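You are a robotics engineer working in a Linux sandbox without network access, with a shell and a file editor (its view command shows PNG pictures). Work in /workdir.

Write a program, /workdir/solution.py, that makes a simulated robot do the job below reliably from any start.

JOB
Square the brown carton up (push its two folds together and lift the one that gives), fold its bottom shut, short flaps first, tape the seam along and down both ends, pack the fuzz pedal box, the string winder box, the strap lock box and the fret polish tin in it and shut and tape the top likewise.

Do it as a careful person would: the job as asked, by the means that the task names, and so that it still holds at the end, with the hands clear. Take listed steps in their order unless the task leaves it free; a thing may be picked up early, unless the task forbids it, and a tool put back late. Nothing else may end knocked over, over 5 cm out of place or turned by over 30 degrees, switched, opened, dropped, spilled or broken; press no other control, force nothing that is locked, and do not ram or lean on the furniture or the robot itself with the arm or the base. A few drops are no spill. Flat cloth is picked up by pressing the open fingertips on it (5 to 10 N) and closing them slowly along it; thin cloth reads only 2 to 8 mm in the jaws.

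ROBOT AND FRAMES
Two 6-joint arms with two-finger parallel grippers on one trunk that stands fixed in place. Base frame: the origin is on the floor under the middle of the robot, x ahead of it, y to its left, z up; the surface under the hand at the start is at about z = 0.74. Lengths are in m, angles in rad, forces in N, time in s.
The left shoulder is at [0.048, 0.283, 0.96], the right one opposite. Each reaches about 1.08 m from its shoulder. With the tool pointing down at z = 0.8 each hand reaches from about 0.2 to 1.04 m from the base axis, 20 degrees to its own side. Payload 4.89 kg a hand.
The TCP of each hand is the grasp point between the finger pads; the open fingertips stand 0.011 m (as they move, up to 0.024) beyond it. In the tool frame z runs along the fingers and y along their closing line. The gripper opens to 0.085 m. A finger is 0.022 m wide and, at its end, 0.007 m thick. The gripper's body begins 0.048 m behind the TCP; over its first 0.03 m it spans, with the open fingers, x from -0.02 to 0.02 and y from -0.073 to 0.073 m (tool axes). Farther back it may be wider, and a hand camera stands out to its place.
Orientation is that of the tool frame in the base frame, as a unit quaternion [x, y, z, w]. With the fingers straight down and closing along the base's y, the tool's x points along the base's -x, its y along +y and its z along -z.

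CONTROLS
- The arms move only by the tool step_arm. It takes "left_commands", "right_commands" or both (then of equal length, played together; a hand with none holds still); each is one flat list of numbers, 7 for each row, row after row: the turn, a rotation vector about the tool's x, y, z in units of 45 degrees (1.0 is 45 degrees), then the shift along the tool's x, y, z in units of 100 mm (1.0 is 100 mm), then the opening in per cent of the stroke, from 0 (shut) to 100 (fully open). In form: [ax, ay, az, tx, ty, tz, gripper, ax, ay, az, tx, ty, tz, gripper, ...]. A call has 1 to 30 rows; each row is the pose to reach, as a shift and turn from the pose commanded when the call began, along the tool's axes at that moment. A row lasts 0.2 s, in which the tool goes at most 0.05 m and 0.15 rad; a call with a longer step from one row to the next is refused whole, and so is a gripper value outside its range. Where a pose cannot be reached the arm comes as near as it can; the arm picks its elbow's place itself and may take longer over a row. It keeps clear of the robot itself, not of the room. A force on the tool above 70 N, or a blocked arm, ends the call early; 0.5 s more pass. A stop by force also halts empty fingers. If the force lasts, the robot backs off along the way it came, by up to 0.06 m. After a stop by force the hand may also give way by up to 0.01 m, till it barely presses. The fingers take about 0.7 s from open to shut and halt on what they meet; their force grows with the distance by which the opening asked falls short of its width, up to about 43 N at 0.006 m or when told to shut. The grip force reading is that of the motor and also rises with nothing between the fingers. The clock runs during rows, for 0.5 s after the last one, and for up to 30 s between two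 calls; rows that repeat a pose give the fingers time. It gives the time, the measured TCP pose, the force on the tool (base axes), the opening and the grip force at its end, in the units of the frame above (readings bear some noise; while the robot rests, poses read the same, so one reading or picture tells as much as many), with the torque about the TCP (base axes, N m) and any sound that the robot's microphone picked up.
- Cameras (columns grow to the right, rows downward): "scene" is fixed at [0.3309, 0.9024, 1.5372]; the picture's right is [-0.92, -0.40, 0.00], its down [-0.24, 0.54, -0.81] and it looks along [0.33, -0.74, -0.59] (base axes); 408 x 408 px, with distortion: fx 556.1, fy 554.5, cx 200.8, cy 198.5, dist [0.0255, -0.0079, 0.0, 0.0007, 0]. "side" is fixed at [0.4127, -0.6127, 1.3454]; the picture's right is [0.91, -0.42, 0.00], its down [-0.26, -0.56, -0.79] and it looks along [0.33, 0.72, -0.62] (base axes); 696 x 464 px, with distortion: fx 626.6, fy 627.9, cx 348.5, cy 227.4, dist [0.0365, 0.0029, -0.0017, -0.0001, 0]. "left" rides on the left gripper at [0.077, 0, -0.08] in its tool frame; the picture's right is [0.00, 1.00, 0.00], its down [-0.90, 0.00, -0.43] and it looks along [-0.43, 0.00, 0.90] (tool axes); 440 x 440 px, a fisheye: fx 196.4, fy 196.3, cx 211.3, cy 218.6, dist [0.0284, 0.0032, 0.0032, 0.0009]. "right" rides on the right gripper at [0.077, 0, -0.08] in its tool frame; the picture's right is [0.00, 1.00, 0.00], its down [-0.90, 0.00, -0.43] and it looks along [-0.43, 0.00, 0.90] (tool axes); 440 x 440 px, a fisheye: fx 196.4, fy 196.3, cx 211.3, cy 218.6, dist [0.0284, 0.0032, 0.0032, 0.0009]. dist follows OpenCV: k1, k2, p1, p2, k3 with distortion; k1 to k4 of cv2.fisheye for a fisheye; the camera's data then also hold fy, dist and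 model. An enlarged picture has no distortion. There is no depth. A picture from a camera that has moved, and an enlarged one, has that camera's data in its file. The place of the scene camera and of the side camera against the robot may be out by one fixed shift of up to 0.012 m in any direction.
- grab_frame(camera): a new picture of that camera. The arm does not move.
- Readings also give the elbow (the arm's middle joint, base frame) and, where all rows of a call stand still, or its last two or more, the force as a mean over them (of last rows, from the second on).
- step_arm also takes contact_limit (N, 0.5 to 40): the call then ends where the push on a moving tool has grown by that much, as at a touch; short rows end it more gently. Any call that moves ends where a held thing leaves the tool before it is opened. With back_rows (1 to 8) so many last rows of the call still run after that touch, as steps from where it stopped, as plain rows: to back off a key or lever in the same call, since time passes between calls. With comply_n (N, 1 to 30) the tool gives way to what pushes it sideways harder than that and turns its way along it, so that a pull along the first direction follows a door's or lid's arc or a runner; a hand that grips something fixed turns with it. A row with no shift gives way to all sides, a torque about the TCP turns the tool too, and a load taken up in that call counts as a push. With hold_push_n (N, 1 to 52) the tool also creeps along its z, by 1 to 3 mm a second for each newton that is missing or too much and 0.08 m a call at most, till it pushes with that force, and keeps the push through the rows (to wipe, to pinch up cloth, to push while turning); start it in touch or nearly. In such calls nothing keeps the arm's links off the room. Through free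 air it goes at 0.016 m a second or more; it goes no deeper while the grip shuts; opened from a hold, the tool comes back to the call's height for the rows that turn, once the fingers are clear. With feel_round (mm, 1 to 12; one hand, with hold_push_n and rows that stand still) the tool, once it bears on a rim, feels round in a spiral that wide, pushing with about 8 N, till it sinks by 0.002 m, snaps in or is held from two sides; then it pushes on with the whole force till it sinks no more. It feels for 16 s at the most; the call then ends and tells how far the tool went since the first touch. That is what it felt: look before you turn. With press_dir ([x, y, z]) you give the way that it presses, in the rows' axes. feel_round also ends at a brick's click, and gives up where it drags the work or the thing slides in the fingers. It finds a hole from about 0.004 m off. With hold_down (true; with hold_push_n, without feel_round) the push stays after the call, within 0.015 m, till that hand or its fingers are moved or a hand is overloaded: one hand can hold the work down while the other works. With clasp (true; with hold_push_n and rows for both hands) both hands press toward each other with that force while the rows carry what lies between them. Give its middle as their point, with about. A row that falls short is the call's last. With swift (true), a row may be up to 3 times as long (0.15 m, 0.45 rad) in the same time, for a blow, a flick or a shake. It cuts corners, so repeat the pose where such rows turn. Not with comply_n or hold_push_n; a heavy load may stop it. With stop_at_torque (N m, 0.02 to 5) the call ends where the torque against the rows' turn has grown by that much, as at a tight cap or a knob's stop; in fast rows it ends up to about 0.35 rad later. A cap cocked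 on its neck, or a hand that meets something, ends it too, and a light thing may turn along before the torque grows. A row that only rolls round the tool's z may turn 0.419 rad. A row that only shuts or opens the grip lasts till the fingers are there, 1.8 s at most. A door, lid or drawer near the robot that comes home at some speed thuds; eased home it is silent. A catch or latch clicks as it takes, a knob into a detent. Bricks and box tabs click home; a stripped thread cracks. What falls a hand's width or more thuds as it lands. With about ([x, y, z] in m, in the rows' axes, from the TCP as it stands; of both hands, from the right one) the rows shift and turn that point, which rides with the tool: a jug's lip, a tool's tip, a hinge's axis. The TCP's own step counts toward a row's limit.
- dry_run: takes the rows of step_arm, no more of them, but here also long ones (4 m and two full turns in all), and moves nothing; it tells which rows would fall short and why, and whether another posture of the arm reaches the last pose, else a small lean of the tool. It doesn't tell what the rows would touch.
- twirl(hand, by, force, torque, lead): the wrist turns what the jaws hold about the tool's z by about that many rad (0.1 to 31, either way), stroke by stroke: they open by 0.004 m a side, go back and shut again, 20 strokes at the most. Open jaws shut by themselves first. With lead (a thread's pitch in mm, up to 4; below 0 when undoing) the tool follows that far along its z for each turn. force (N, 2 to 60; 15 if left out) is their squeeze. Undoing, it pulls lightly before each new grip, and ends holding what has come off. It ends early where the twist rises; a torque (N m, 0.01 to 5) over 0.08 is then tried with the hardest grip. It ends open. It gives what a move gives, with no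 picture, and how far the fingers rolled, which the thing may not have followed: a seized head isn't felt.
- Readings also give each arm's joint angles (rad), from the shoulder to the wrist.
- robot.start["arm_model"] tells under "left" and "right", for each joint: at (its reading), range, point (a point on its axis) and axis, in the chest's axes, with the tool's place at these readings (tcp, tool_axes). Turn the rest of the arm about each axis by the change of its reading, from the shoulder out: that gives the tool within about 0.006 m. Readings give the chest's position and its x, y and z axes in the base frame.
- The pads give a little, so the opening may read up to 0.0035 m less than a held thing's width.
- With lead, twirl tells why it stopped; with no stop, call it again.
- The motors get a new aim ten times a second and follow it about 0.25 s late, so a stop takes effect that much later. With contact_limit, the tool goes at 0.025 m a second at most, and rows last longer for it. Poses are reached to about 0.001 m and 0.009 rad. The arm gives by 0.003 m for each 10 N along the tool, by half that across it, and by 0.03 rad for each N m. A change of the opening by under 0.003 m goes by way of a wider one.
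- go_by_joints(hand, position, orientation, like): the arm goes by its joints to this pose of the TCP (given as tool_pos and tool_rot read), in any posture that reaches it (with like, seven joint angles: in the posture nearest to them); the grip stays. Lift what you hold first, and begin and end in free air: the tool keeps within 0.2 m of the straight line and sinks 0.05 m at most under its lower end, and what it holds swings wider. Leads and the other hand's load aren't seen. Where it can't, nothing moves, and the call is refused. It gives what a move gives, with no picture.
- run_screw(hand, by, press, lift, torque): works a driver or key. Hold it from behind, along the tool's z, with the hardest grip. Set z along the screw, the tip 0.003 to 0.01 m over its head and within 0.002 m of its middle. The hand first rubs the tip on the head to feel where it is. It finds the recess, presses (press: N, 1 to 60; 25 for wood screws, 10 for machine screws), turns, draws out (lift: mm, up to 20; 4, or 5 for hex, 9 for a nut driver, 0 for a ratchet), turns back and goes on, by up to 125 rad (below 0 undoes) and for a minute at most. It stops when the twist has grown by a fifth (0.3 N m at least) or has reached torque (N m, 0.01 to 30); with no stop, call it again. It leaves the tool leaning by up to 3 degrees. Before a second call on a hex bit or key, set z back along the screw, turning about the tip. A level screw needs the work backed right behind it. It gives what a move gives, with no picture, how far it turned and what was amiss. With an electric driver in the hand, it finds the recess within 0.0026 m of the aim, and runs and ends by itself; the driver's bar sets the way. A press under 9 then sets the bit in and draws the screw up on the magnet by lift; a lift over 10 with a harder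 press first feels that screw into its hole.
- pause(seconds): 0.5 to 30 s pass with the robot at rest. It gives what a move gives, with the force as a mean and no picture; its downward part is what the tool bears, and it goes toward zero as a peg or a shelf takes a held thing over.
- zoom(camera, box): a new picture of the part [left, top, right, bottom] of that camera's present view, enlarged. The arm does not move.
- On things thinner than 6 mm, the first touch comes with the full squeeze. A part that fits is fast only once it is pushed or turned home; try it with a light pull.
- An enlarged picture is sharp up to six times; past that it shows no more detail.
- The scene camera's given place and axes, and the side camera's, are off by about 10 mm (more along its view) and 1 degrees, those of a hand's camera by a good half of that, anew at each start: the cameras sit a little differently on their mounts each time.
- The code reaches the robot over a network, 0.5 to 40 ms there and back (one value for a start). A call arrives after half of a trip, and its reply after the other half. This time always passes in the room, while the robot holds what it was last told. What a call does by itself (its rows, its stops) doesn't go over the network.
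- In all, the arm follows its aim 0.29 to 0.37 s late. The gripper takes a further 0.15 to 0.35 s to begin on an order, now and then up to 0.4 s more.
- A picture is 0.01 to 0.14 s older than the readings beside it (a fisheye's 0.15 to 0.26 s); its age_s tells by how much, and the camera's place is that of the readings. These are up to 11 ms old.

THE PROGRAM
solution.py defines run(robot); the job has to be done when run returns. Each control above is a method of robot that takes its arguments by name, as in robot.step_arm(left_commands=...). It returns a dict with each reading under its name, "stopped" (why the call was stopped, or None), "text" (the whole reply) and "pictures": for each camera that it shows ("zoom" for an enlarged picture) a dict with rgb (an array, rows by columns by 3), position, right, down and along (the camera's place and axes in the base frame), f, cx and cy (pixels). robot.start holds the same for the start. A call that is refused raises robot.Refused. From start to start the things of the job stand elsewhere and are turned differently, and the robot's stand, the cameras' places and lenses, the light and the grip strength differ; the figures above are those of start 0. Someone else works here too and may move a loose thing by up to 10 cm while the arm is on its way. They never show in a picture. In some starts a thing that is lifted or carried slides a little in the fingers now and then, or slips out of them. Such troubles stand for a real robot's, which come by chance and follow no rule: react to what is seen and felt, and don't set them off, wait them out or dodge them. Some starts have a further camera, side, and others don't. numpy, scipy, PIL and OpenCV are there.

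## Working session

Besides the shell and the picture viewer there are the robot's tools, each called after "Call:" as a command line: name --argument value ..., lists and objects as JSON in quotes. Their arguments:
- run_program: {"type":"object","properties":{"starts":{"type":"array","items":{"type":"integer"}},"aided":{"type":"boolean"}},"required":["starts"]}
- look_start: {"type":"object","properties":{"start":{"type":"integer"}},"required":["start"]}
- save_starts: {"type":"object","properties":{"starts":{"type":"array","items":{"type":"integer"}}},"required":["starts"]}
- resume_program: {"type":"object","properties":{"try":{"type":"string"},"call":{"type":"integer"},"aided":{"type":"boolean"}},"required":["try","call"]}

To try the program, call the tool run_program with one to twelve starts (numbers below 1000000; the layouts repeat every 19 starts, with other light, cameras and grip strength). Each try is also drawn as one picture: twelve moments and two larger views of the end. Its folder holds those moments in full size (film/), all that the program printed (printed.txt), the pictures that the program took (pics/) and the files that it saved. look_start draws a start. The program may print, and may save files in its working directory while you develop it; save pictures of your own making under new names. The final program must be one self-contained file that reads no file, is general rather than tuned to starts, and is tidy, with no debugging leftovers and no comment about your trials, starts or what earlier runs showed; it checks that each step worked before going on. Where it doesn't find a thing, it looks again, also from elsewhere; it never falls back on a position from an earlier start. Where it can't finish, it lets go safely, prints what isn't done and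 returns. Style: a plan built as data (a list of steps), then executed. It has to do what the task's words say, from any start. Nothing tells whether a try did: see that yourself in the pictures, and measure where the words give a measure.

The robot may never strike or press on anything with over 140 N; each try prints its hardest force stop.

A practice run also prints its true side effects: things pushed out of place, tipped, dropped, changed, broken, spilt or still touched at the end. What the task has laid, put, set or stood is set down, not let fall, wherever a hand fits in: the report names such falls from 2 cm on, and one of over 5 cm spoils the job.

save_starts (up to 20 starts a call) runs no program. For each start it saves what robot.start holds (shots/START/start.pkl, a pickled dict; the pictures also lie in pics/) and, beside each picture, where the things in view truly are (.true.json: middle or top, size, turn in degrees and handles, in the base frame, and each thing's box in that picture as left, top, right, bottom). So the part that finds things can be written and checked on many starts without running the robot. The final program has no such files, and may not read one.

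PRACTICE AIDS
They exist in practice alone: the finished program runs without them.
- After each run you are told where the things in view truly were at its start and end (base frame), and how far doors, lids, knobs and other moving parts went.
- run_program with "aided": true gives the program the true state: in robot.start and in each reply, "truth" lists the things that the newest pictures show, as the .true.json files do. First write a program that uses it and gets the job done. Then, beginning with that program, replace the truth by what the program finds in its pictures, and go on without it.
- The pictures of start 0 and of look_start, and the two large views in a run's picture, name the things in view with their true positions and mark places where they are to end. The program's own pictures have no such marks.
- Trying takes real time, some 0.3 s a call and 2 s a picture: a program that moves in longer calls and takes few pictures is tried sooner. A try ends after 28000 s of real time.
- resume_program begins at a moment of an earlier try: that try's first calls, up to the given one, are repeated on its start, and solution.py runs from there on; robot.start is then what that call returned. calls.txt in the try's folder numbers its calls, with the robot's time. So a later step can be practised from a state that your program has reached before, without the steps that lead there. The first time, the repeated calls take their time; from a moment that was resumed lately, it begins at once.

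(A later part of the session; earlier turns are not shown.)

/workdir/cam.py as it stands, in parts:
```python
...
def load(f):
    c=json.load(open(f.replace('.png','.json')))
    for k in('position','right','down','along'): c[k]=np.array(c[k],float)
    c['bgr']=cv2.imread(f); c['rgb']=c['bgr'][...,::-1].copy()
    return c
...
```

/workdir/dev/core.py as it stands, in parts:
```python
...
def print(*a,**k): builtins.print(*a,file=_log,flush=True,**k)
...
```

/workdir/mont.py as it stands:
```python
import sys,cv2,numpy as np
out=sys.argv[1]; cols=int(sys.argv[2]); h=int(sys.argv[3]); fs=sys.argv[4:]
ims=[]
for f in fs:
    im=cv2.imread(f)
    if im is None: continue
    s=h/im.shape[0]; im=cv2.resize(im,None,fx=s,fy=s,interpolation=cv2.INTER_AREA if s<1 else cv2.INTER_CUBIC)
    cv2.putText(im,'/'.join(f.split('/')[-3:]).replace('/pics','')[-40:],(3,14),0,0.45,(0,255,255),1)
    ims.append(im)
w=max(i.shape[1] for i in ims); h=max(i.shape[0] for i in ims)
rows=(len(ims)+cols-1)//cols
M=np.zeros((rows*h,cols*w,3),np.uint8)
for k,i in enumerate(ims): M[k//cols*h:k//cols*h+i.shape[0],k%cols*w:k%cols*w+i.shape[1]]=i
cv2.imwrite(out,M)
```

Call:
resume_program --try "032_start0" --call 35 --aided true

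```text
start 0: the program ran to its end; ended at 307 s after 75 calls; force stops 0; side effects: none; picture: runs/038_start0/film.png
truly, at the start (base frame, m): brown carton middle [0.763, -0.03, 0.742], turned -90.0 degrees; fuzz pedal box middle [0.68, 0.146, 0.761], turned -159.0 degrees; brown carton inside top [0.718, -0.03, 0.813], turned -90.0 degrees; string winder box middle [0.904, 0.191, 0.755], turned -164.0 degrees; strap lock box middle [0.656, 0.241, 0.753], turned -92.0 degrees; fret polish tin middle [0.8, 0.198, 0.755], turned -60.0 degrees; bridge saddle middle [0.54, 0.355, 0.749], turned -90.0 degrees; brown carton back bottom flap middle [0.677, -0.17, 0.751], turned to 0.0 degrees (shut 90.0, open 0.0); bass knob middle [0.596, 0.355, 0.749], turned -90.0 degrees; brown carton right bottom flap middle [0.681, -0.2, 0.744], turned to -0.0 degrees (shut 90.0, open 0.0); brown carton back wall middle [0.763, -0.17, 0.751], turned to 178.0 degrees (shut 90.0, open 0.0); brown carton right wall middle [0.763, -0.2, 0.744], turned to 2.0 degrees (shut 90.0, open 0.0); bridge saddle middle [0.54, 0.41, 0.749], turned -90.0 degrees; bridge thumb nut middle [0.596, 0.41, 0.75], turned -90.0 degrees; bass knob middle [0.652, 0.41, 0.749], turned -90.0 degrees; red tape gun middle [0.809, -0.373, 0.769], turned 5.0 degrees
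truly, at the end (base frame, m): brown carton middle [0.716, -0.125, 0.861], turned -19.0 degrees; fuzz pedal box middle [0.68, 0.146, 0.761], turned -159.0 degrees; brown carton inside top [0.74, -0.057, 0.906], turned -19.0 degrees; string winder box middle [0.904, 0.191, 0.755], turned -164.0 degrees; strap lock box middle [0.656, 0.241, 0.753], turned -92.0 degrees; fret polish tin middle [0.8, 0.198, 0.755], turned -60.0 degrees; brown carton front bottom flap middle [0.724, -0.102, 0.938], turned to 44.1 degrees (shut 90.0, open 0.0); brown carton back bottom flap middle [0.759, -0.018, 0.934], turned to 52.5 degrees (shut 90.0, open 0.0); brown carton left bottom flap middle [0.679, -0.038, 0.909], turned to 88.3 degrees (shut 90.0, open 0.0); brown carton right bottom flap middle [0.805, -0.078, 0.909], turned to 88.6 degrees (shut 90.0, open 0.0); brown carton back wall middle [0.768, 0.009, 0.861], turned to 92.4 degrees (shut 90.0, open 0.0); brown carton left wall middle [0.646, -0.025, 0.861], turned to 87.6 degrees (shut 90.0, open 0.0); brown carton right wall middle [0.839, -0.091, 0.861], turned to 87.6 degrees (shut 90.0, open 0.0); brown carton front top flap middle [0.716, -0.125, 0.775], turned to 0.5 degrees (shut 90.0, open 0.0); brown carton back top flap middle [0.768, 0.008, 0.775], turned to 1.5 degrees (shut 90.0, open 0.0); brown carton left top flap middle [0.646, -0.025, 0.779], turned to 0.0 degrees (shut 90.0, open 0.0)
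truly, parts that move: brown carton back bottom flap turns from 90 (shut) to 0 (open) degrees: 0 at the start, -1.4 to 90.4 on the way, 52.5 at the end; brown carton right bottom flap turns from 90 (shut) to 0 (open) degrees: -0 at the start, -0 to 113.1 on the way, 88.6 at the end; brown carton back wall turns from 90 (shut) to 0 (open) degrees: 178 at the start, 47.5 to 178 on the way, 92.4 at the end; brown carton right wall turns from 90 (shut) to 0 (open) degrees: 2 at the start, 2 to 132.5 on the way, 87.6 at the end; brown carton left wall turns from 90 (shut) to 0 (open) degrees: 2 at the start, 2 to 132.5 on the way, 87.6 at the end; brown carton left bottom flap turns from 90 (shut) to 0 (open) degrees: 0 at the start, 0 to 113.5 on the way, 88.3 at the end; brown carton front bottom flap turns from 90 (shut) to 0 (open) degrees: 0.1 at the start, -0 to 88.6 on the way, 44.1 at the end; brown carton left top flap turns from 90 (shut) to 0 (open) degrees: 0 at the start, 0 to 0 on the way, 0 at the end
```

```bash
cd /workdir && ./lg 8
```

```text
runs/038_start0 110 306.8 s zoom
== 3 push the folds together and lift the one that gives (0 s)
[36] part_l:87 l(679,57,783) F(0.2,0.0,-0.2) g34 r(681,-327,790) F(-0.4,0.1,-0.1) g26
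[37] part_l:88 l(677,60,764) F(-0.1,0.1,0.9) g34 r(684,-328,769) F(0.1,0.1,0.2) g26
[38] part_l:90 l(676,51,764) F(-1.6,6.4,1.5) g34 r(684,-300,836) F(-0.7,-5.5,0.6) g26
[39] part_l:90 l(676,51,764) F(-1.9,5.9,1.2) g34 r(684,-300,836) F(0.3,-6.3,1.1) g26
[40] part_l:95 l(676,60,765) F(0.4,0.2,-0.1) g34 r(683,-329,802) F(-0.8,0.8,1.1) g26
[41] inspec:41 l(654,32,939) F(0.0,-0.1,-0.0) g34 r(655,-292,941) F(-0.0,0.2,0.1) g26
   GUESS side 679,-63 y0.8 s74.0 f(-0,0,0,0) 
   TRUE  side 679,-63 y0.8 s76.1 f(-0,0,0,0) rms0.6 tilt0 low{'f': 0.0, 'r': 0.0, 'n': -0.0}
== 4 square the carton up (43 s)
[44] raise_:103 l(676,67,785) F(0.1,0.2,-0.2) g34 r(682,-322,813) F(0.2,-0.1,-0.0) g26
[45] raise_:104 l(676,67,766) F(-0.1,-0.2,-0.1) g34 r(683,-323,797) F(-0.2,-0.8,1.0) g26
[46] raise_:106 l(678,31,767) F(0.4,6.0,3.4) g34 r(681,-199,904) F(0.1,-3.1,6.9) g26
[47] raise_:106 l(678,31,767) F(0.4,6.7,3.5) g34 r(681,-198,904) F(0.2,-2.1,6.6) g26
[48] raise_:109 l(574,244,1043) F(-0.6,0.5,0.1) g34
[49] overbe:114 r(680,-95,863) F(-0.4,-0.3,1.1) g26
[50] overbe:114 r(680,-95,863) F(-0.2,-0.5,0.7) g26
[132.5, 47.5, 132.5]
[51] overbe:117 r(681,-235,908) F(-0.2,-1.0,-1.0) g26
[52] inspec:41 l(655,83,1039) F(-0.0,0.0,0.1) g34 r(653,-243,1041) F(-0.1,0.1,-0.1) g26
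[53] inspec:41 l(655,83,1039) F(-0.2,-0.0,0.1) g34 r(653,-243,1041) F(0.1,0.3,0.0) g26
   GUESS side 679,-78 y0.8 s2.0 f(-0,0,0,0) 
   TRUE  side 679,-74 y0.6 s2.8 f(-0,0,0,0) rms0.6 tilt0 low{'r': 0.0, 'f': 0.0, 'n': -0.0}
== 5 stand it bottom up (107 s)
[56] quarte:135 l(671,89,887) F(0.2,0.9,-0.6) g51 r(674,-241,889) F(0.8,0.0,-0.2) g51
[57] quarte:135 l(671,89,887) F(-0.1,-0.0,-0.2) g51 r(674,-241,888) F(-0.3,0.0,0.1) g51
[58] quarte:136 l(670,65,836) F(-0.1,0.1,-0.1) g51 r(674,-219,839) F(0.3,-0.1,0.3) g51
[59] quarte:137 l(676,48,837) F(0.0,13.2,-0.5) g51 r(673,-202,836) F(-0.4,-12.6,2.0) g52
[60] quarte:138 l(737,59,891) F(-0.5,12.5,-0.4) g51 r(735,-191,892) F(0.1,-11.3,-0.7) g51
[61] quarte:138 l(739,60,880) F(0.0,13.1,-0.2) g51 r(738,-190,879) F(-0.0,-13.2,-0.5) g51
[62] quarte:140 l(741,60,869) F(-0.1,15.2,2.1) g52 r(740,-189,869) F(0.3,-12.4,5.0) g52
[63] quarte:141 l(742,101,908) F(0.1,-0.2,0.7) g50 r(739,-229,906) F(-0.2,0.2,0.0) g50
[64] inspec:41 l(692,96,1134) F(0.1,0.1,0.1) g50 r(690,-228,1132) F(0.1,-0.1,0.3) g50
   GUESS flaps 715,-65 y-90.0 s0.0 f(0,0,0,0) 
   TRUE  flaps 717,-65 y-90.5 s-0.1 f(0,-0,0,0) rms0.5 tilt90 low{'f': -0.0, 'n': 0.0, 'r': 0.1}
== 6 turn the carton for taping (153 s)
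[67] slide_:166 r(646,-66,1022) F(0.1,0.0,-0.1) g38
[68] slide_:167 r(645,-66,971) F(0.2,0.5,0.8) g38
[69] slide_:168 r(645,-66,971) F(-0.0,0.3,-0.1) g3
[70] slide_:169 r(709,-135,971) F(-0.0,-0.3,2.0) g3
[71] slide_:170 r(709,-135,970) F(-0.1,-0.1,0.4) g26
[72] slide_:171 r(709,-134,1020) F(0.3,-0.1,-0.3) g26
[73] inspec:41 l(699,95,1134) F(-0.3,0.2,0.1) g50 r(700,-225,1134) F(-0.2,0.1,0.0) g26
   GUESS flaps 725,-65 y-13.0 s-0.1 f(0,-0,0,0) 
   TRUE  flaps 736,-69 y-13.3 s9.0 f(0,-0,0,0) rms0.4 tilt90 low{'r': 0.2, 'l': 0.1, 'n': 0.0}
== 7 fold the far short flap of the bottom (190 s)
[76] ride:187 r(831,-93,1018) F(0.0,-0.2,-0.4) g0
[77] ride:188 r(833,-92,1003) F(-0.1,-0.3,0.6) g0
    >> touch
[78] ride:190 r(781,-69,907) F(-1.6,0.7,2.2) g0
[79] ride:190 r(781,-69,907) F(0.2,0.5,2.5) g0
[80] fold_s:195 r(783,-69,985) F(-0.4,0.2,0.1) g0
[81] inspec:41 l(710,92,1134) F(0.1,-0.1,-0.1) g50 r(711,-228,1136) F(-0.3,0.0,-0.1) g0
   GUESS flaps 736,-69 y-13.3 s0.0 f(0,62,0,0) 
   TRUE  flaps 755,-66 y-18.6 s2.7 f(0,60,-1,0) rms0.5 tilt90 low{'r': 0.2, 'l': 1.1, 'n': 0.0}
== 8 fold the near short flap of the bottom (227 s)
[84] ride:187 r(655,-33,1017) F(0.1,-0.1,-0.2) g0
[85] ride:188 r(657,-32,1003) F(0.5,0.8,0.7) g0
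    >> touch
[86] ride:190 r(707,-52,911) F(1.0,-0.4,2.6) g0
[87] ride:190 r(707,-52,911) F(1.2,0.1,2.4) g0
[88] fold_s:195 r(709,-52,989) F(-0.3,0.0,-0.3) g0
[89] inspec:41 l(729,96,1134) F(0.0,-0.0,-0.1) g50 r(729,-227,1136) F(-0.0,-0.1,0.2) g0
   GUESS flaps 755,-66 y-18.6 s0.0 f(62,60,-1,0) 
   TRUE  flaps 741,-59 y-18.9 s2.3 f(60,60,-1,0) rms0.4 tilt90 low{'l': 1.0, 'r': 0.9, 'n': 0.0}
== 9 fold the long flaps of the bottom (262 s)
[92] fold_l:202 r(728,-97,980) F(0.5,0.1,-0.3) g85
[93] fold_l:203 r(730,-96,918) F(-1.8,-0.6,3.6) g86
[94] ride:187 l(772,24,1020) F(0.2,0.8,0.2) g0
[95] ride:187 l(772,24,1021) F(0.0,0.2,-0.2) g0
[96] ride:188 l(770,18,1005) F(-0.2,0.0,1.3) g0
    >> touch
[97] ride:190 l(757,-26,944) F(-0.4,-2.7,6.6) g0
[98] fold_l:206 l(757,-26,944) F(-0.4,-2.8,6.3) g0
[99] fold_l:206 l(757,-26,941) F(0.7,-2.6,5.9) g0
[100] fold_l:206 l(757,-26,939) F(1.0,-2.6,7.0) g0
[101] fold_l:206 l(757,-26,939) F(0.7,-2.0,10.5) g0
[102] fold_l:207 r(730,-95,1030) F(-0.7,-0.6,0.4) g85
[103] ride:187 r(712,-138,1021) F(0.1,0.1,-0.2) g0
[104] ride:188 r(712,-135,1005) F(1.1,-0.3,0.6) g0
    >> touch
[105] ride:190 r(731,-78,941) F(2.5,1.1,5.0) g0
[106] fold_l:209 l(759,16,999) F(-0.5,0.0,-0.5) g0 r(731,-119,999) F(-0.5,-1.1,0.2) g0
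[107] inspec:41 l(718,103,1138) F(0.1,0.1,-0.1) g0 r(714,-222,1133) F(0.1,-0.1,-0.2) g0
[108] inspec:41 l(718,103,1138) F(-0.2,-0.1,-0.1) g0 r(714,-222,1133) F(0.0,-0.1,-0.1) g0
   GUESS flaps 741,-59 y-18.9 s2.3 f(85,85,43,43) 
   TRUE  flaps 742,-58 y-18.8 s2.4 f(88,89,52,44) rms0.4 tilt90 low{'r': 0.5, 'l': 1.5, 'n': 0.0}
== end (361 s)
```

```bash
cd /workdir && ./lg 14 4 380 >/dev/null; ./mk 13 38 10
```

```text
resume 038_start0 call 110
```

View /workdir/v/a.png

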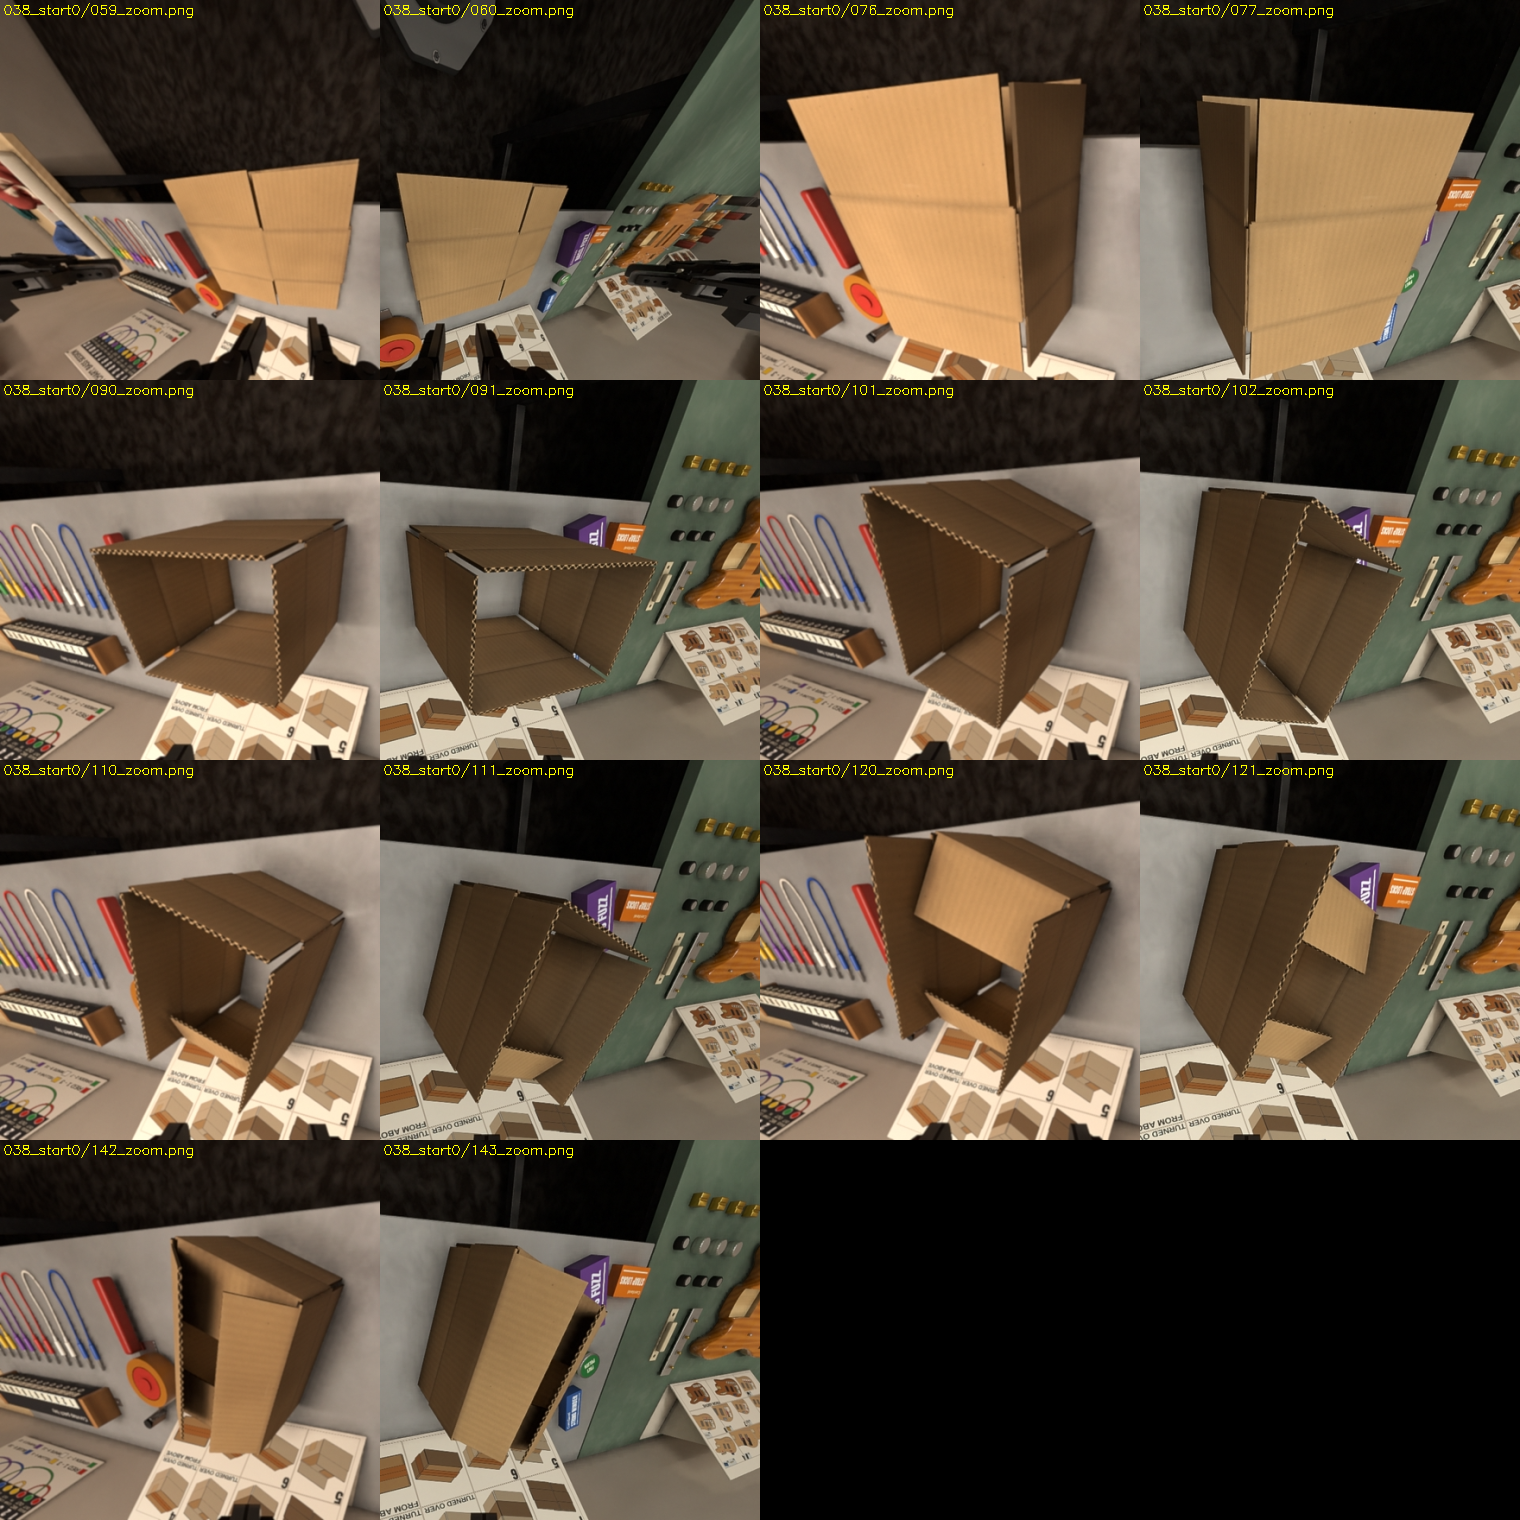

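Call:
resume_program --try "038_start0" --call 110 --aided true

```text
start 0: the program ran to its end; ended at 491 s after 68 calls; force stops 0; side effects: none; picture: runs/039_start0/film.png
truly, at the start (base frame, m): brown carton middle [0.763, -0.03, 0.742], turned -90.0 degrees; fuzz pedal box middle [0.68, 0.146, 0.761], turned -159.0 degrees; brown carton inside top [0.718, -0.03, 0.813], turned -90.0 degrees; string winder box middle [0.904, 0.191, 0.755], turned -164.0 degrees; strap lock box middle [0.656, 0.241, 0.753], turned -92.0 degrees; fret polish tin middle [0.8, 0.198, 0.755], turned -60.0 degrees; bridge saddle middle [0.54, 0.355, 0.749], turned -90.0 degrees; brown carton back bottom flap middle [0.677, -0.17, 0.751], turned to 0.0 degrees (shut 90.0, open 0.0); bass knob middle [0.596, 0.355, 0.749], turned -90.0 degrees; brown carton right bottom flap middle [0.681, -0.2, 0.744], turned to -0.0 degrees (shut 90.0, open 0.0); brown carton back wall middle [0.763, -0.17, 0.751], turned to 178.0 degrees (shut 90.0, open 0.0); brown carton right wall middle [0.763, -0.2, 0.744], turned to 2.0 degrees (shut 90.0, open 0.0); bridge saddle middle [0.54, 0.41, 0.749], turned -90.0 degrees; bridge thumb nut middle [0.596, 0.41, 0.75], turned -90.0 degrees; bass knob middle [0.652, 0.41, 0.749], turned -90.0 degrees; red tape gun middle [0.809, -0.373, 0.769], turned 5.0 degrees
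truly, at the end (base frame, m): brown carton middle [0.711, -0.137, 0.792], turned -180.0 degrees; fuzz pedal box middle [0.68, 0.146, 0.761], turned -159.0 degrees; brown carton inside top [0.711, -0.065, 0.748], turned -180.0 degrees; string winder box middle [0.904, 0.191, 0.755], turned -164.0 degrees; strap lock box middle [0.656, 0.241, 0.753], turned -92.0 degrees; fret polish tin middle [0.8, 0.198, 0.755], turned -60.0 degrees; brown carton back top flap middle [0.709, 0.006, 0.879], turned to 1.1 degrees (shut 90.0, open 0.0); brown carton front top flap middle [0.711, -0.137, 0.879], turned to 0.3 degrees (shut 90.0, open 0.0); brown carton right top flap middle [0.608, -0.066, 0.875], turned to 0.0 degrees (shut 90.0, open 0.0); brown carton left top flap middle [0.812, -0.065, 0.875], turned to 0.0 degrees (shut 90.0, open 0.0); brown carton back wall middle [0.709, 0.007, 0.793], turned to 90.8 degrees (shut 90.0, open 0.0); brown carton right wall middle [0.608, -0.065, 0.793], turned to 89.2 degrees (shut 90.0, open 0.0); brown carton left wall middle [0.812, -0.065, 0.793], turned to 89.2 degrees (shut 90.0, open 0.0); brown carton back bottom flap middle [0.709, -0.029, 0.742], turned to 89.8 degrees (shut 90.0, open 0.0); brown carton front bottom flap middle [0.711, -0.101, 0.742], turned to 90.0 degrees (shut 90.0, open 0.0); brown carton right bottom flap middle [0.644, -0.065, 0.746], turned to 89.7 degrees (shut 90.0, open 0.0)
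truly, parts that move: brown carton back bottom flap turns from 90 (shut) to 0 (open) degrees: 0 at the start, -1.4 to 90.4 on the way, 89.8 at the end; brown carton right bottom flap turns from 90 (shut) to 0 (open) degrees: -0 at the start, -0 to 113.1 on the way, 89.7 at the end; brown carton back wall turns from 90 (shut) to 0 (open) degrees: 178 at the start, 47.5 to 178 on the way, 90.8 at the end; brown carton right wall turns from 90 (shut) to 0 (open) degrees: 2 at the start, 2 to 132.5 on the way, 89.2 at the end; brown carton left wall turns from 90 (shut) to 0 (open) degrees: 2 at the start, 2 to 132.5 on the way, 89.2 at the end; brown carton left bottom flap turns from 90 (shut) to 0 (open) degrees: 0 at the start, 0 to 113.5 on the way, 89.7 at the end; brown carton front bottom flap turns from 90 (shut) to 0 (open) degrees: 0.1 at the start, -0 to 90.3 on the way, 90 at the end; brown carton left top flap turns from 90 (shut) to 0 (open) degrees: 0 at the start, 0 to 0 on the way, 0 at the end
```

```bash
cd /workdir && ./lg 4
```

```text
runs/039_start0 178 491.0 s zoom
== 10 take the tape gun (0 s)
[111] take_g:216 r(790,-375,991) F(-0.1,-0.5,-0.2) g69
[113] take_g:220 r(697,-399,825) F(0.0,-0.0,0.0) g69
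[114] take_g:221 r(748,-396,767) F(0.0,0.2,-0.6) g69
[115] take_g:222 r(747,-396,767) F(-0.3,-0.3,0.3) g23
[116] take_g:224 r(746,-397,826) F(-0.4,0.0,-4.3) g23
== 11 tape the bottom (25 s)
[117] tape:252 l(685,-39,1011) F(0.1,0.0,0.0) g58
[118] tape:253 l(683,-38,944) F(1.5,-1.6,8.6) g58
[119] tape:254 l(683,-38,944) F(1.3,-1.2,8.4) g58
[120] tape:254 l(683,-39,939) F(-0.5,0.3,9.3) g59
[121] tape:254 l(684,-38,935) F(-1.1,-0.7,10.1) g59
[122] tape:254 l(684,-38,934) F(-1.1,0.6,14.5) g59
[123] tape:255 r(855,-98,1166) F(0.0,0.3,-4.7) g23
[124] tape:255 r(853,-97,1070) F(-0.2,0.0,-4.2) g23
[125] tape:258 r(836,-92,1070) F(1.9,-0.1,-3.9) g23
    >> touch
[126] roll:246 r(836,-92,1071) F(4.1,-1.6,-4.5) g23
    >> heard: rip
[127] roll:246 r(830,-90,1091) F(3.0,-1.2,-4.3) g23
[128] roll:246 r(820,-87,1113) F(2.9,-1.1,-4.3) g23
[129] tape:262 r(798,-81,1123) F(4.4,-1.7,-2.9) g23
    >> heard: rip
[130] roll:246 r(790,-78,1125) F(4.6,-1.3,-0.2) g23
[131] roll:246 r(803,-81,1132) F(1.2,-0.6,6.1) g23
    >> heard: rip
[132] roll:246 r(794,-78,1132) F(0.6,-0.0,2.7) g23
    >> heard: rip
[133] roll:246 r(771,-71,1130) F(0.8,-0.2,3.4) g23
    >> heard: rip
[134] tape:265 l(673,-37,964) F(-0.9,-0.3,-0.4) g58
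[135] tape:266 l(762,7,958) F(-0.1,-0.1,-0.1) g0
[136] tape:268 l(761,6,938) F(-0.1,0.6,1.1) g0
    >> touch
[137] tape:269 l(761,6,938) F(0.0,-0.2,1.0) g0
[138] tape:269 l(761,6,938) F(-2.5,1.3,12.2) g0
[139] roll:246 r(770,-71,1131) F(0.2,0.0,-4.1) g23
[140] roll:246 r(720,-54,1132) F(0.5,-0.0,1.6) g23
    >> heard: rip
[141] roll:246 r(645,-28,1133) F(-0.0,-0.3,-4.1) g23
    >> heard: rip
[142] roll:246 r(577,-5,1120) F(0.1,-0.2,-4.3) g23
[143] tape:271 r(504,20,1077) F(-0.6,-0.3,-3.6) g23
[144] roll:246 r(493,25,1058) F(-1.5,0.4,-4.1) g23
    >> heard: snap, rip
[145] roll:246 r(495,23,1046) F(-3.3,1.3,-3.6) g23
[146] roll:246 r(495,22,1029) F(-3.1,0.8,-4.1) g23
[147] roll:246 r(496,21,1007) F(-3.9,1.3,-3.4) g23
    >> heard: snap, rip
[148] tape:277 r(519,15,1026) F(-3.1,1.1,-4.7) g23
[149] tape:277 r(529,10,1033) F(-3.2,1.4,-4.9) g23
    >> heard: snap
[150] tape:280 r(518,15,1178) F(-0.4,1.1,-3.7) g23
[151] tape:281 l(762,25,983) F(-0.2,0.1,0.6) g0
[152] tape:283 l(719,102,1135) F(0.0,0.2,0.0) g0
== 12 put the tape gun back (242 s)
[153] put_gu:229 r(744,-396,793) F(0.3,-0.0,-4.4) g23
[154] put_gu:230 r(745,-394,767) F(0.3,1.2,-2.6) g23
    >> touch
[155] put_gu:231 r(745,-394,767) F(-0.1,-0.1,-0.3) g60
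[156] put_gu:232 r(697,-400,819) F(0.1,-0.3,-0.4) g60
== 13 turn the carton over (267 s)
[157] quarte:135 l(773,70,917) F(-0.1,0.3,-0.8) g51 r(700,-182,914) F(0.7,0.7,0.2) g52
[158] quarte:135 l(773,70,917) F(0.1,-0.2,-0.2) g51 r(700,-183,915) F(-0.0,-0.0,-0.1) g52
[159] quarte:136 l(774,53,864) F(0.1,0.1,-0.1) g51 r(697,-163,868) F(-0.3,-0.3,0.1) g52
[160] quarte:137 l(768,35,864) F(4.8,12.5,0.2) g51 r(706,-145,866) F(-4.7,-12.3,0.7) g51
[161] quarte:138 l(720,31,880) F(0.6,16.0,-0.1) g51 r(715,-159,881) F(0.2,-14.7,-0.4) g51
[162] quarte:138 l(714,30,862) F(-0.9,13.0,-0.6) g51 r(717,-160,866) F(0.5,-12.8,-0.4) g51
[163] quarte:140 l(714,31,850) F(-1.2,12.8,-0.3) g51 r(717,-159,855) F(1.0,-13.0,-0.7) g51
[164] quarte:141 l(715,69,891) F(-0.5,-0.2,0.0) g51 r(715,-200,894) F(0.7,0.9,0.4) g52
[165] inspec:41 l(685,96,1097) F(0.0,0.0,0.2) g51 r(685,-225,1098) F(-0.0,-0.1,0.1) g52
   GUESS end 710,-65 y0.0 s0.0 f(0,0,0,0) 
   TRUE  end 711,-67 y0.0 s0.4 f(0,0,1,0) rms1.1 tilt89 low{'f': 89.7, 'r': 90.0, 'l': 89.9, 'n': 89.7}
[168] quarte:135 l(685,66,896) F(0.6,1.2,-0.2) g51 r(682,-202,898) F(0.1,-0.8,0.0) g52
[169] quarte:135 l(685,66,896) F(0.1,-0.1,0.1) g51 r(682,-202,898) F(-0.1,-0.2,0.3) g52
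[170] quarte:136 l(686,47,848) F(0.2,-0.1,-0.2) g51 r(684,-180,846) F(0.0,-0.0,-0.1) g52
[171] quarte:137 l(686,29,847) F(-1.2,14.7,0.4) g52 r(685,-162,849) F(0.8,-14.3,0.0) g52
[172] quarte:138 l(709,30,843) F(0.3,13.8,-0.3) g51 r(711,-160,847) F(0.9,-14.6,-0.8) g52
[173] quarte:138 l(714,30,829) F(-0.5,16.3,-0.3) g51 r(716,-159,832) F(0.3,-15.8,-0.5) g52
[174] quarte:140 l(714,30,818) F(-0.7,13.1,4.5) g52 r(716,-160,821) F(0.3,-14.4,0.7) g52
[175] quarte:141 l(711,70,857) F(0.3,0.2,0.5) g51 r(714,-199,858) F(0.5,0.4,0.2) g51
[176] inspec:41 l(685,96,1064) F(0.0,0.0,-0.1) g51 r(684,-227,1066) F(0.0,-0.0,0.0) g51
   GUESS bottom 710,-65 y0.0 s0.0 f(0,0,0,0) 
   TRUE  bottom 710,-65 y0.1 s-0.7 f(0,0,1,0) rms0.6 tilt90 low{'l': 89.8, 'r': 90.0, 'n': 89.7}
== end (364 s)
```

```bash
cd /workdir && ls runs/039_start0 runs/039_start0/film; python3 mont.py v/a.png 4 380 $(ls runs/039_start0/pics/*.png | tail -4); grep -n -i -E "tape|snap|rip" runs/039_start0/printed.txt | head
```

```text
runs/039_start0:
calls.txt
film
film.png
log.txt
look_112.pkl
look_167.pkl
look_178.pkl
pics
printed.txt
solution.py
state_11.pkl
state_12.pkl
state_13.pkl
state_14.pkl

runs/039_start0/film:
00_81s.png
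01_102s.png
02_114s.png
03_140s.png
04_164s.png
05_197s.png
06_225s.png
07_270s.png
08_322s.png
09_385s.png
10_435s.png
11_491s.png
```

View /workdir/v/a.png

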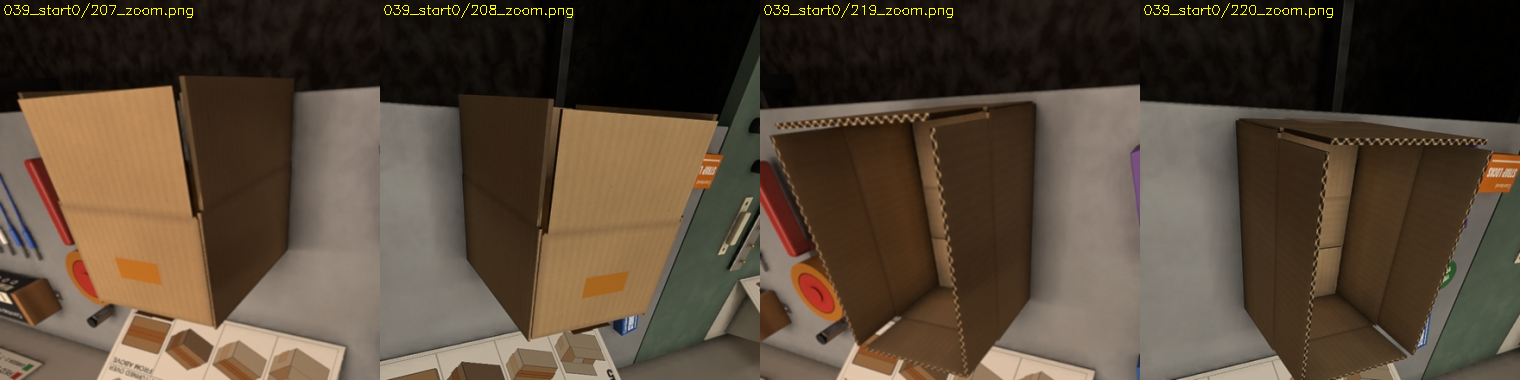

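```bash
cd /workdir && grep -l "hold_push_n\|press_dir" runs/*/solution.py dev/* 2>/dev/null; grep -n "hold_push_n\|press_dir" dev/* | cut -c1-220 | head -20; ls dev; for d in runs/0[0-3]*; do if grep -q "snap" $d/log.txt 2>/dev/null; then echo $d; fi; done
```

```text
runs/004_start0/solution.py
runs/005_start0/solution.py
runs/006_start0/solution.py
runs/007_start0/solution.py
runs/008_start0/solution.py
runs/008_start5/solution.py
runs/008_start9/solution.py
runs/009_start0/solution.py
runs/010_start0/solution.py
runs/011_start0/solution.py
runs/012_start0/solution.py
runs/013_start0/solution.py
runs/014_start0/solution.py
runs/015_start0/solution.py
runs/016_start0/solution.py
runs/017_start0/solution.py
runs/018_start0/solution.py
runs/019_start0/solution.py
runs/020_start0/solution.py
runs/021_start0/solution.py
runs/022_start0/solution.py
runs/023_start0/solution.py
runs/024_start0/solution.py
runs/025_start0/solution.py
runs/026_start0/solution.py
runs/027_start0/solution.py
runs/028_start0/solution.py
runs/029_start0/solution.py
runs/030_start0/solution.py
runs/031_start0/solution.py
dev/core.py
dev/core.py:66:            if s.o['stopped'] or 'hold_push_n' in kw or 'short' in s.o['text']:
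core.py
e1.py
e2.py
e3.py
e4.py
e5.py
e6.py
e7.py
e8.py
e9.py
gun.py
kin.py
sq.py
st.py
runs/029_start0
runs/031_start0
runs/039_start0
```

```bash
cd /workdir && cat dev/gun.py | head -60; sed -n '/def run/,$p' runs/031_start0/solution.py | cut -c1-220 | head -60; cut -c1-170 runs/031_start0/log.txt | tail -60
```

```text
ROLLER=np.array([0.235,-0.0335,0.0])
def gun_grasp(tilt,x=0.03,z=0.002):
    return pose([x,0,z],frame([np.sin(rad(tilt)),0,-np.cos(rad(tilt))],Y))
def gun_at(centre,travel,lean):
    """lean>0: handle trails"""
    t=unit(travel); zg=np.cross(-Z,-t)
    xg=-Z*np.cos(rad(lean))+t*np.sin(rad(lean))
    return tool(centre,np.column_stack([xg,np.cross(zg,xg),zg]),ROLLER)
def run(robot):
    b=Bot(robot,dict(left=0,right=0))
    S=pose([.733,-.099,.74],rot(Z,16)); H=gun_grasp(45); top=.174
    K=lambda x,z,lean: S@gun_at([x,0,z],-X,lean)@H
    def look(x,z=top): b.zoomat('side',at(S,[x,0,z]),70)
    b.move('hold',left=shift(-.002,0,-.006)@b.T['left'],dwell=2)
    b.move('go',right=[K(x,z,l) for x,z,l in((-.1,top+.009,-30),(-.111,top+.004,-45),(-.113,top-.008,-55))],v=.005,dwell=2)
    for z in (.02,.035,.05,.065,.08):
        b.move('down',right=K(-.110,top-z,-55),v=.005,dwell=2)
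    b.tell()
    for l in (48,44,41,38,34):
        a=rad(l); out=max(0,.0256*np.cos(a)-.0118*np.sin(a)-.012)
        b.move(f'tilt {l}',right=K(-.110-out,top-.08,-l),w=.04,dwell=2)
        if 'snap' in b.o['text']: break
    b.move('away',right=[K(-.15,top-.08,-45),K(-.19,top+.05,-30)],v=.02,dwell=2); look(-.1,top-.03);b.tell()
[1] hold  l:(717,-45,939) e5.8/0.6 F(0.0,0.8,11.9) M(-0.04,0.00,-0.02) g0
[2] go  r:(500,-168,1078) e2.8/0.3 F(-7.8,-3.4,4.7) M(-0.09,0.39,0.03) g22
    >> heard: rip
[3] go  r:(481,-173,1051) e0.8/0.9 F(-1.9,-0.4,-3.8) M(-0.19,0.55,0.01) g22
    >> heard: rip
[4] down  r:(483,-172,1039) e1.6/1.6 F(-5.2,-1.8,-3.7) M(-0.35,1.00,0.10) g22
    >> heard: rip
[5] down  r:(484,-172,1023) e1.6/1.7 F(-5.5,-1.9,-3.4) M(-0.38,1.08,0.07) g22
    >> heard: rip
[6] down  r:(484,-172,1008) e1.6/1.9 F(-5.9,-2.3,-3.5) M(-0.40,1.11,0.00) g22
[7] down  r:(484,-172,993) e1.8/1.6 F(-5.0,-1.4,-3.5) M(-0.32,1.03,0.06) g22
[8] down  r:(483,-171,977) e3.1/1.3 F(-3.6,-1.2,-3.9) M(-0.25,0.84,0.03) g22
   TRUTH C@[0.711, -0.031, 0.861],y-164.0,t90 babo=90 baW=88 frbo=90 frto=-0 leto=-0 leW=92 ribo=90 rito=0 riW=92 red tape gun@[0.541, -0.152, 0.953],y16.0,t90
[9] tilt 48  r:(501,-166,995) e2.4/1.2 F(-3.3,-0.7,-4.0) M(-0.23,0.78,0.08) g22
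[10] tilt 44  r:(511,-164,1005) e3.0/1.5 F(-11.6,-3.6,-0.6) M(-0.21,1.01,0.32) g22
[11] tilt 41  r:(520,-162,1011) e2.7/1.2 F(-12.1,-4.8,2.0) M(-0.23,0.90,0.21) g22
[12] tilt 38  r:(528,-160,1017) e3.7/1.3 F(-12.8,-4.4,3.1) M(-0.16,0.93,0.31) g22
[13] tilt 34  r:(538,-157,1025) e4.3/1.3 F(-13.6,-5.0,5.7) M(-0.08,0.93,0.34) g22
[14] away  r:(480,-172,1159) e2.2/0.4 F(-0.3,0.2,-3.3) M(-0.07,0.25,-0.01) g22
    >> heard: snap
   TRUTH C@[0.721, -0.027, 0.861],y-162.0,t90 babo=90 baW=88 frbo=90 frto=0 leto=-0 leW=92 ribo=90 rito=0 riW=92 red tape gun@[0.523, -0.156, 1.112],y16.0,t90
```

```bash
cd /workdir && cut -c1-150 runs/029_start0/log.txt | grep -v TRUTH | tail -32; cut -c1-150 runs/030_start0/log.txt | grep -v TRUTH | tail -22; python3 -c "
import pickle
d=pickle.load(open('runs/039_start0/look_112.pkl','rb')); print(d['truth']['red tape gun'])"; python3 mont.py v/a.png 3 500 runs/039_start0/film/09* runs/039_start0/film/10* $(ls runs/031_start0/pics/*.png | tail -1)
```

```text
[1] hold  l:(717,-45,939) e4.5/0.3 F(-3.5,-0.3,10.6) M(-0.07,0.09,-0.03) g0
[2] go  r:(567,-150,1118) e1.1/1.1 F(0.3,0.2,3.4) M(0.18,-0.31,0.00) g22
    >> heard: rip
[3] go  r:(509,-165,1085) e1.4/0.3 F(-0.8,-0.0,-3.2) M(-0.08,0.27,0.00) g22
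[4] go  r:(479,-173,1050) e1.7/0.5 F(-0.3,-0.2,-3.7) M(-0.12,0.32,-0.01) g22
    >> heard: rip
[5] touch  r:(481,-172,1049) e9.3/0.6 F(-0.7,-0.4,-3.8) M(-0.16,0.44,0.01) g22
    >> stopped in row 4 (right hand): the force on the tool changed by as much as was asked; the commanded pose now lies on the row's line, as far alo
roller (-0.1149,0.0010,0.1630)
[8] down  r:(481,-174,1029) e1.2/0.3 F(-1.0,-0.5,-4.2) M(-0.18,0.43,0.00) g22
[9] down  r:(481,-174,1010) e1.5/0.4 F(-0.8,-0.4,-4.2) M(-0.15,0.48,0.00) g22
[11] tilt 48  r:(499,-168,1026) e0.8/0.5 F(-1.2,-0.4,-4.0) M(-0.19,0.54,-0.02) g22
[12] tilt 42  r:(516,-162,1041) e2.5/0.7 F(-0.9,-0.3,-4.3) M(-0.18,0.55,0.05) g22
[13] tilt 38  r:(527,-161,1047) e1.4/0.7 F(-1.3,-0.3,-4.1) M(-0.19,0.50,0.01) g22
    >> heard: snap
[14] tilt 34  r:(538,-157,1053) e0.6/0.7 F(-1.2,-0.4,-3.7) M(-0.15,0.48,0.02) g22
[15] tilt 30  r:(549,-154,1059) e1.2/0.7 F(-0.8,-0.5,-3.8) M(-0.09,0.37,0.02) g22
[17] away  r:(514,-165,1059) e1.3/0.6 F(0.2,0.1,-4.1) M(-0.04,0.26,0.01) g22
[19] away  r:(474,-174,1158) e1.5/0.6 F(-0.4,-0.1,-4.2) M(-0.08,0.24,0.03) g22
[1] away  l:(717,6,1039) e0.6/0.0 F(1.0,0.2,-0.2) M(-0.02,-0.03,0.01) g0 r:(468,-425,1159) e6.1/0.0 F(0.2,-0.3,-3.8) M(-0.08,0.25,-0.03) g22
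(0.853,-0.003,0.958) (np.float64(0.023915710772542176), np.float64(0.8675287579615398), 2, np.float64(0.7890828099032138))
[4] look  l:(852,-5,956) e2.3/0.2 F(-0.1,-0.2,-0.3) M(-0.02,-0.02,0.06) g85
{'name': 'red tape gun', 'centre': [0.809, -0.373, 0.769], 'size': [0.307, 0.125, 0.058], 'yaw': 5.0, 'tilt': 0, 'foot_top_z': [0.74, 0.798], 'handles': [[0.717, -0.398, 0.769]]}
```

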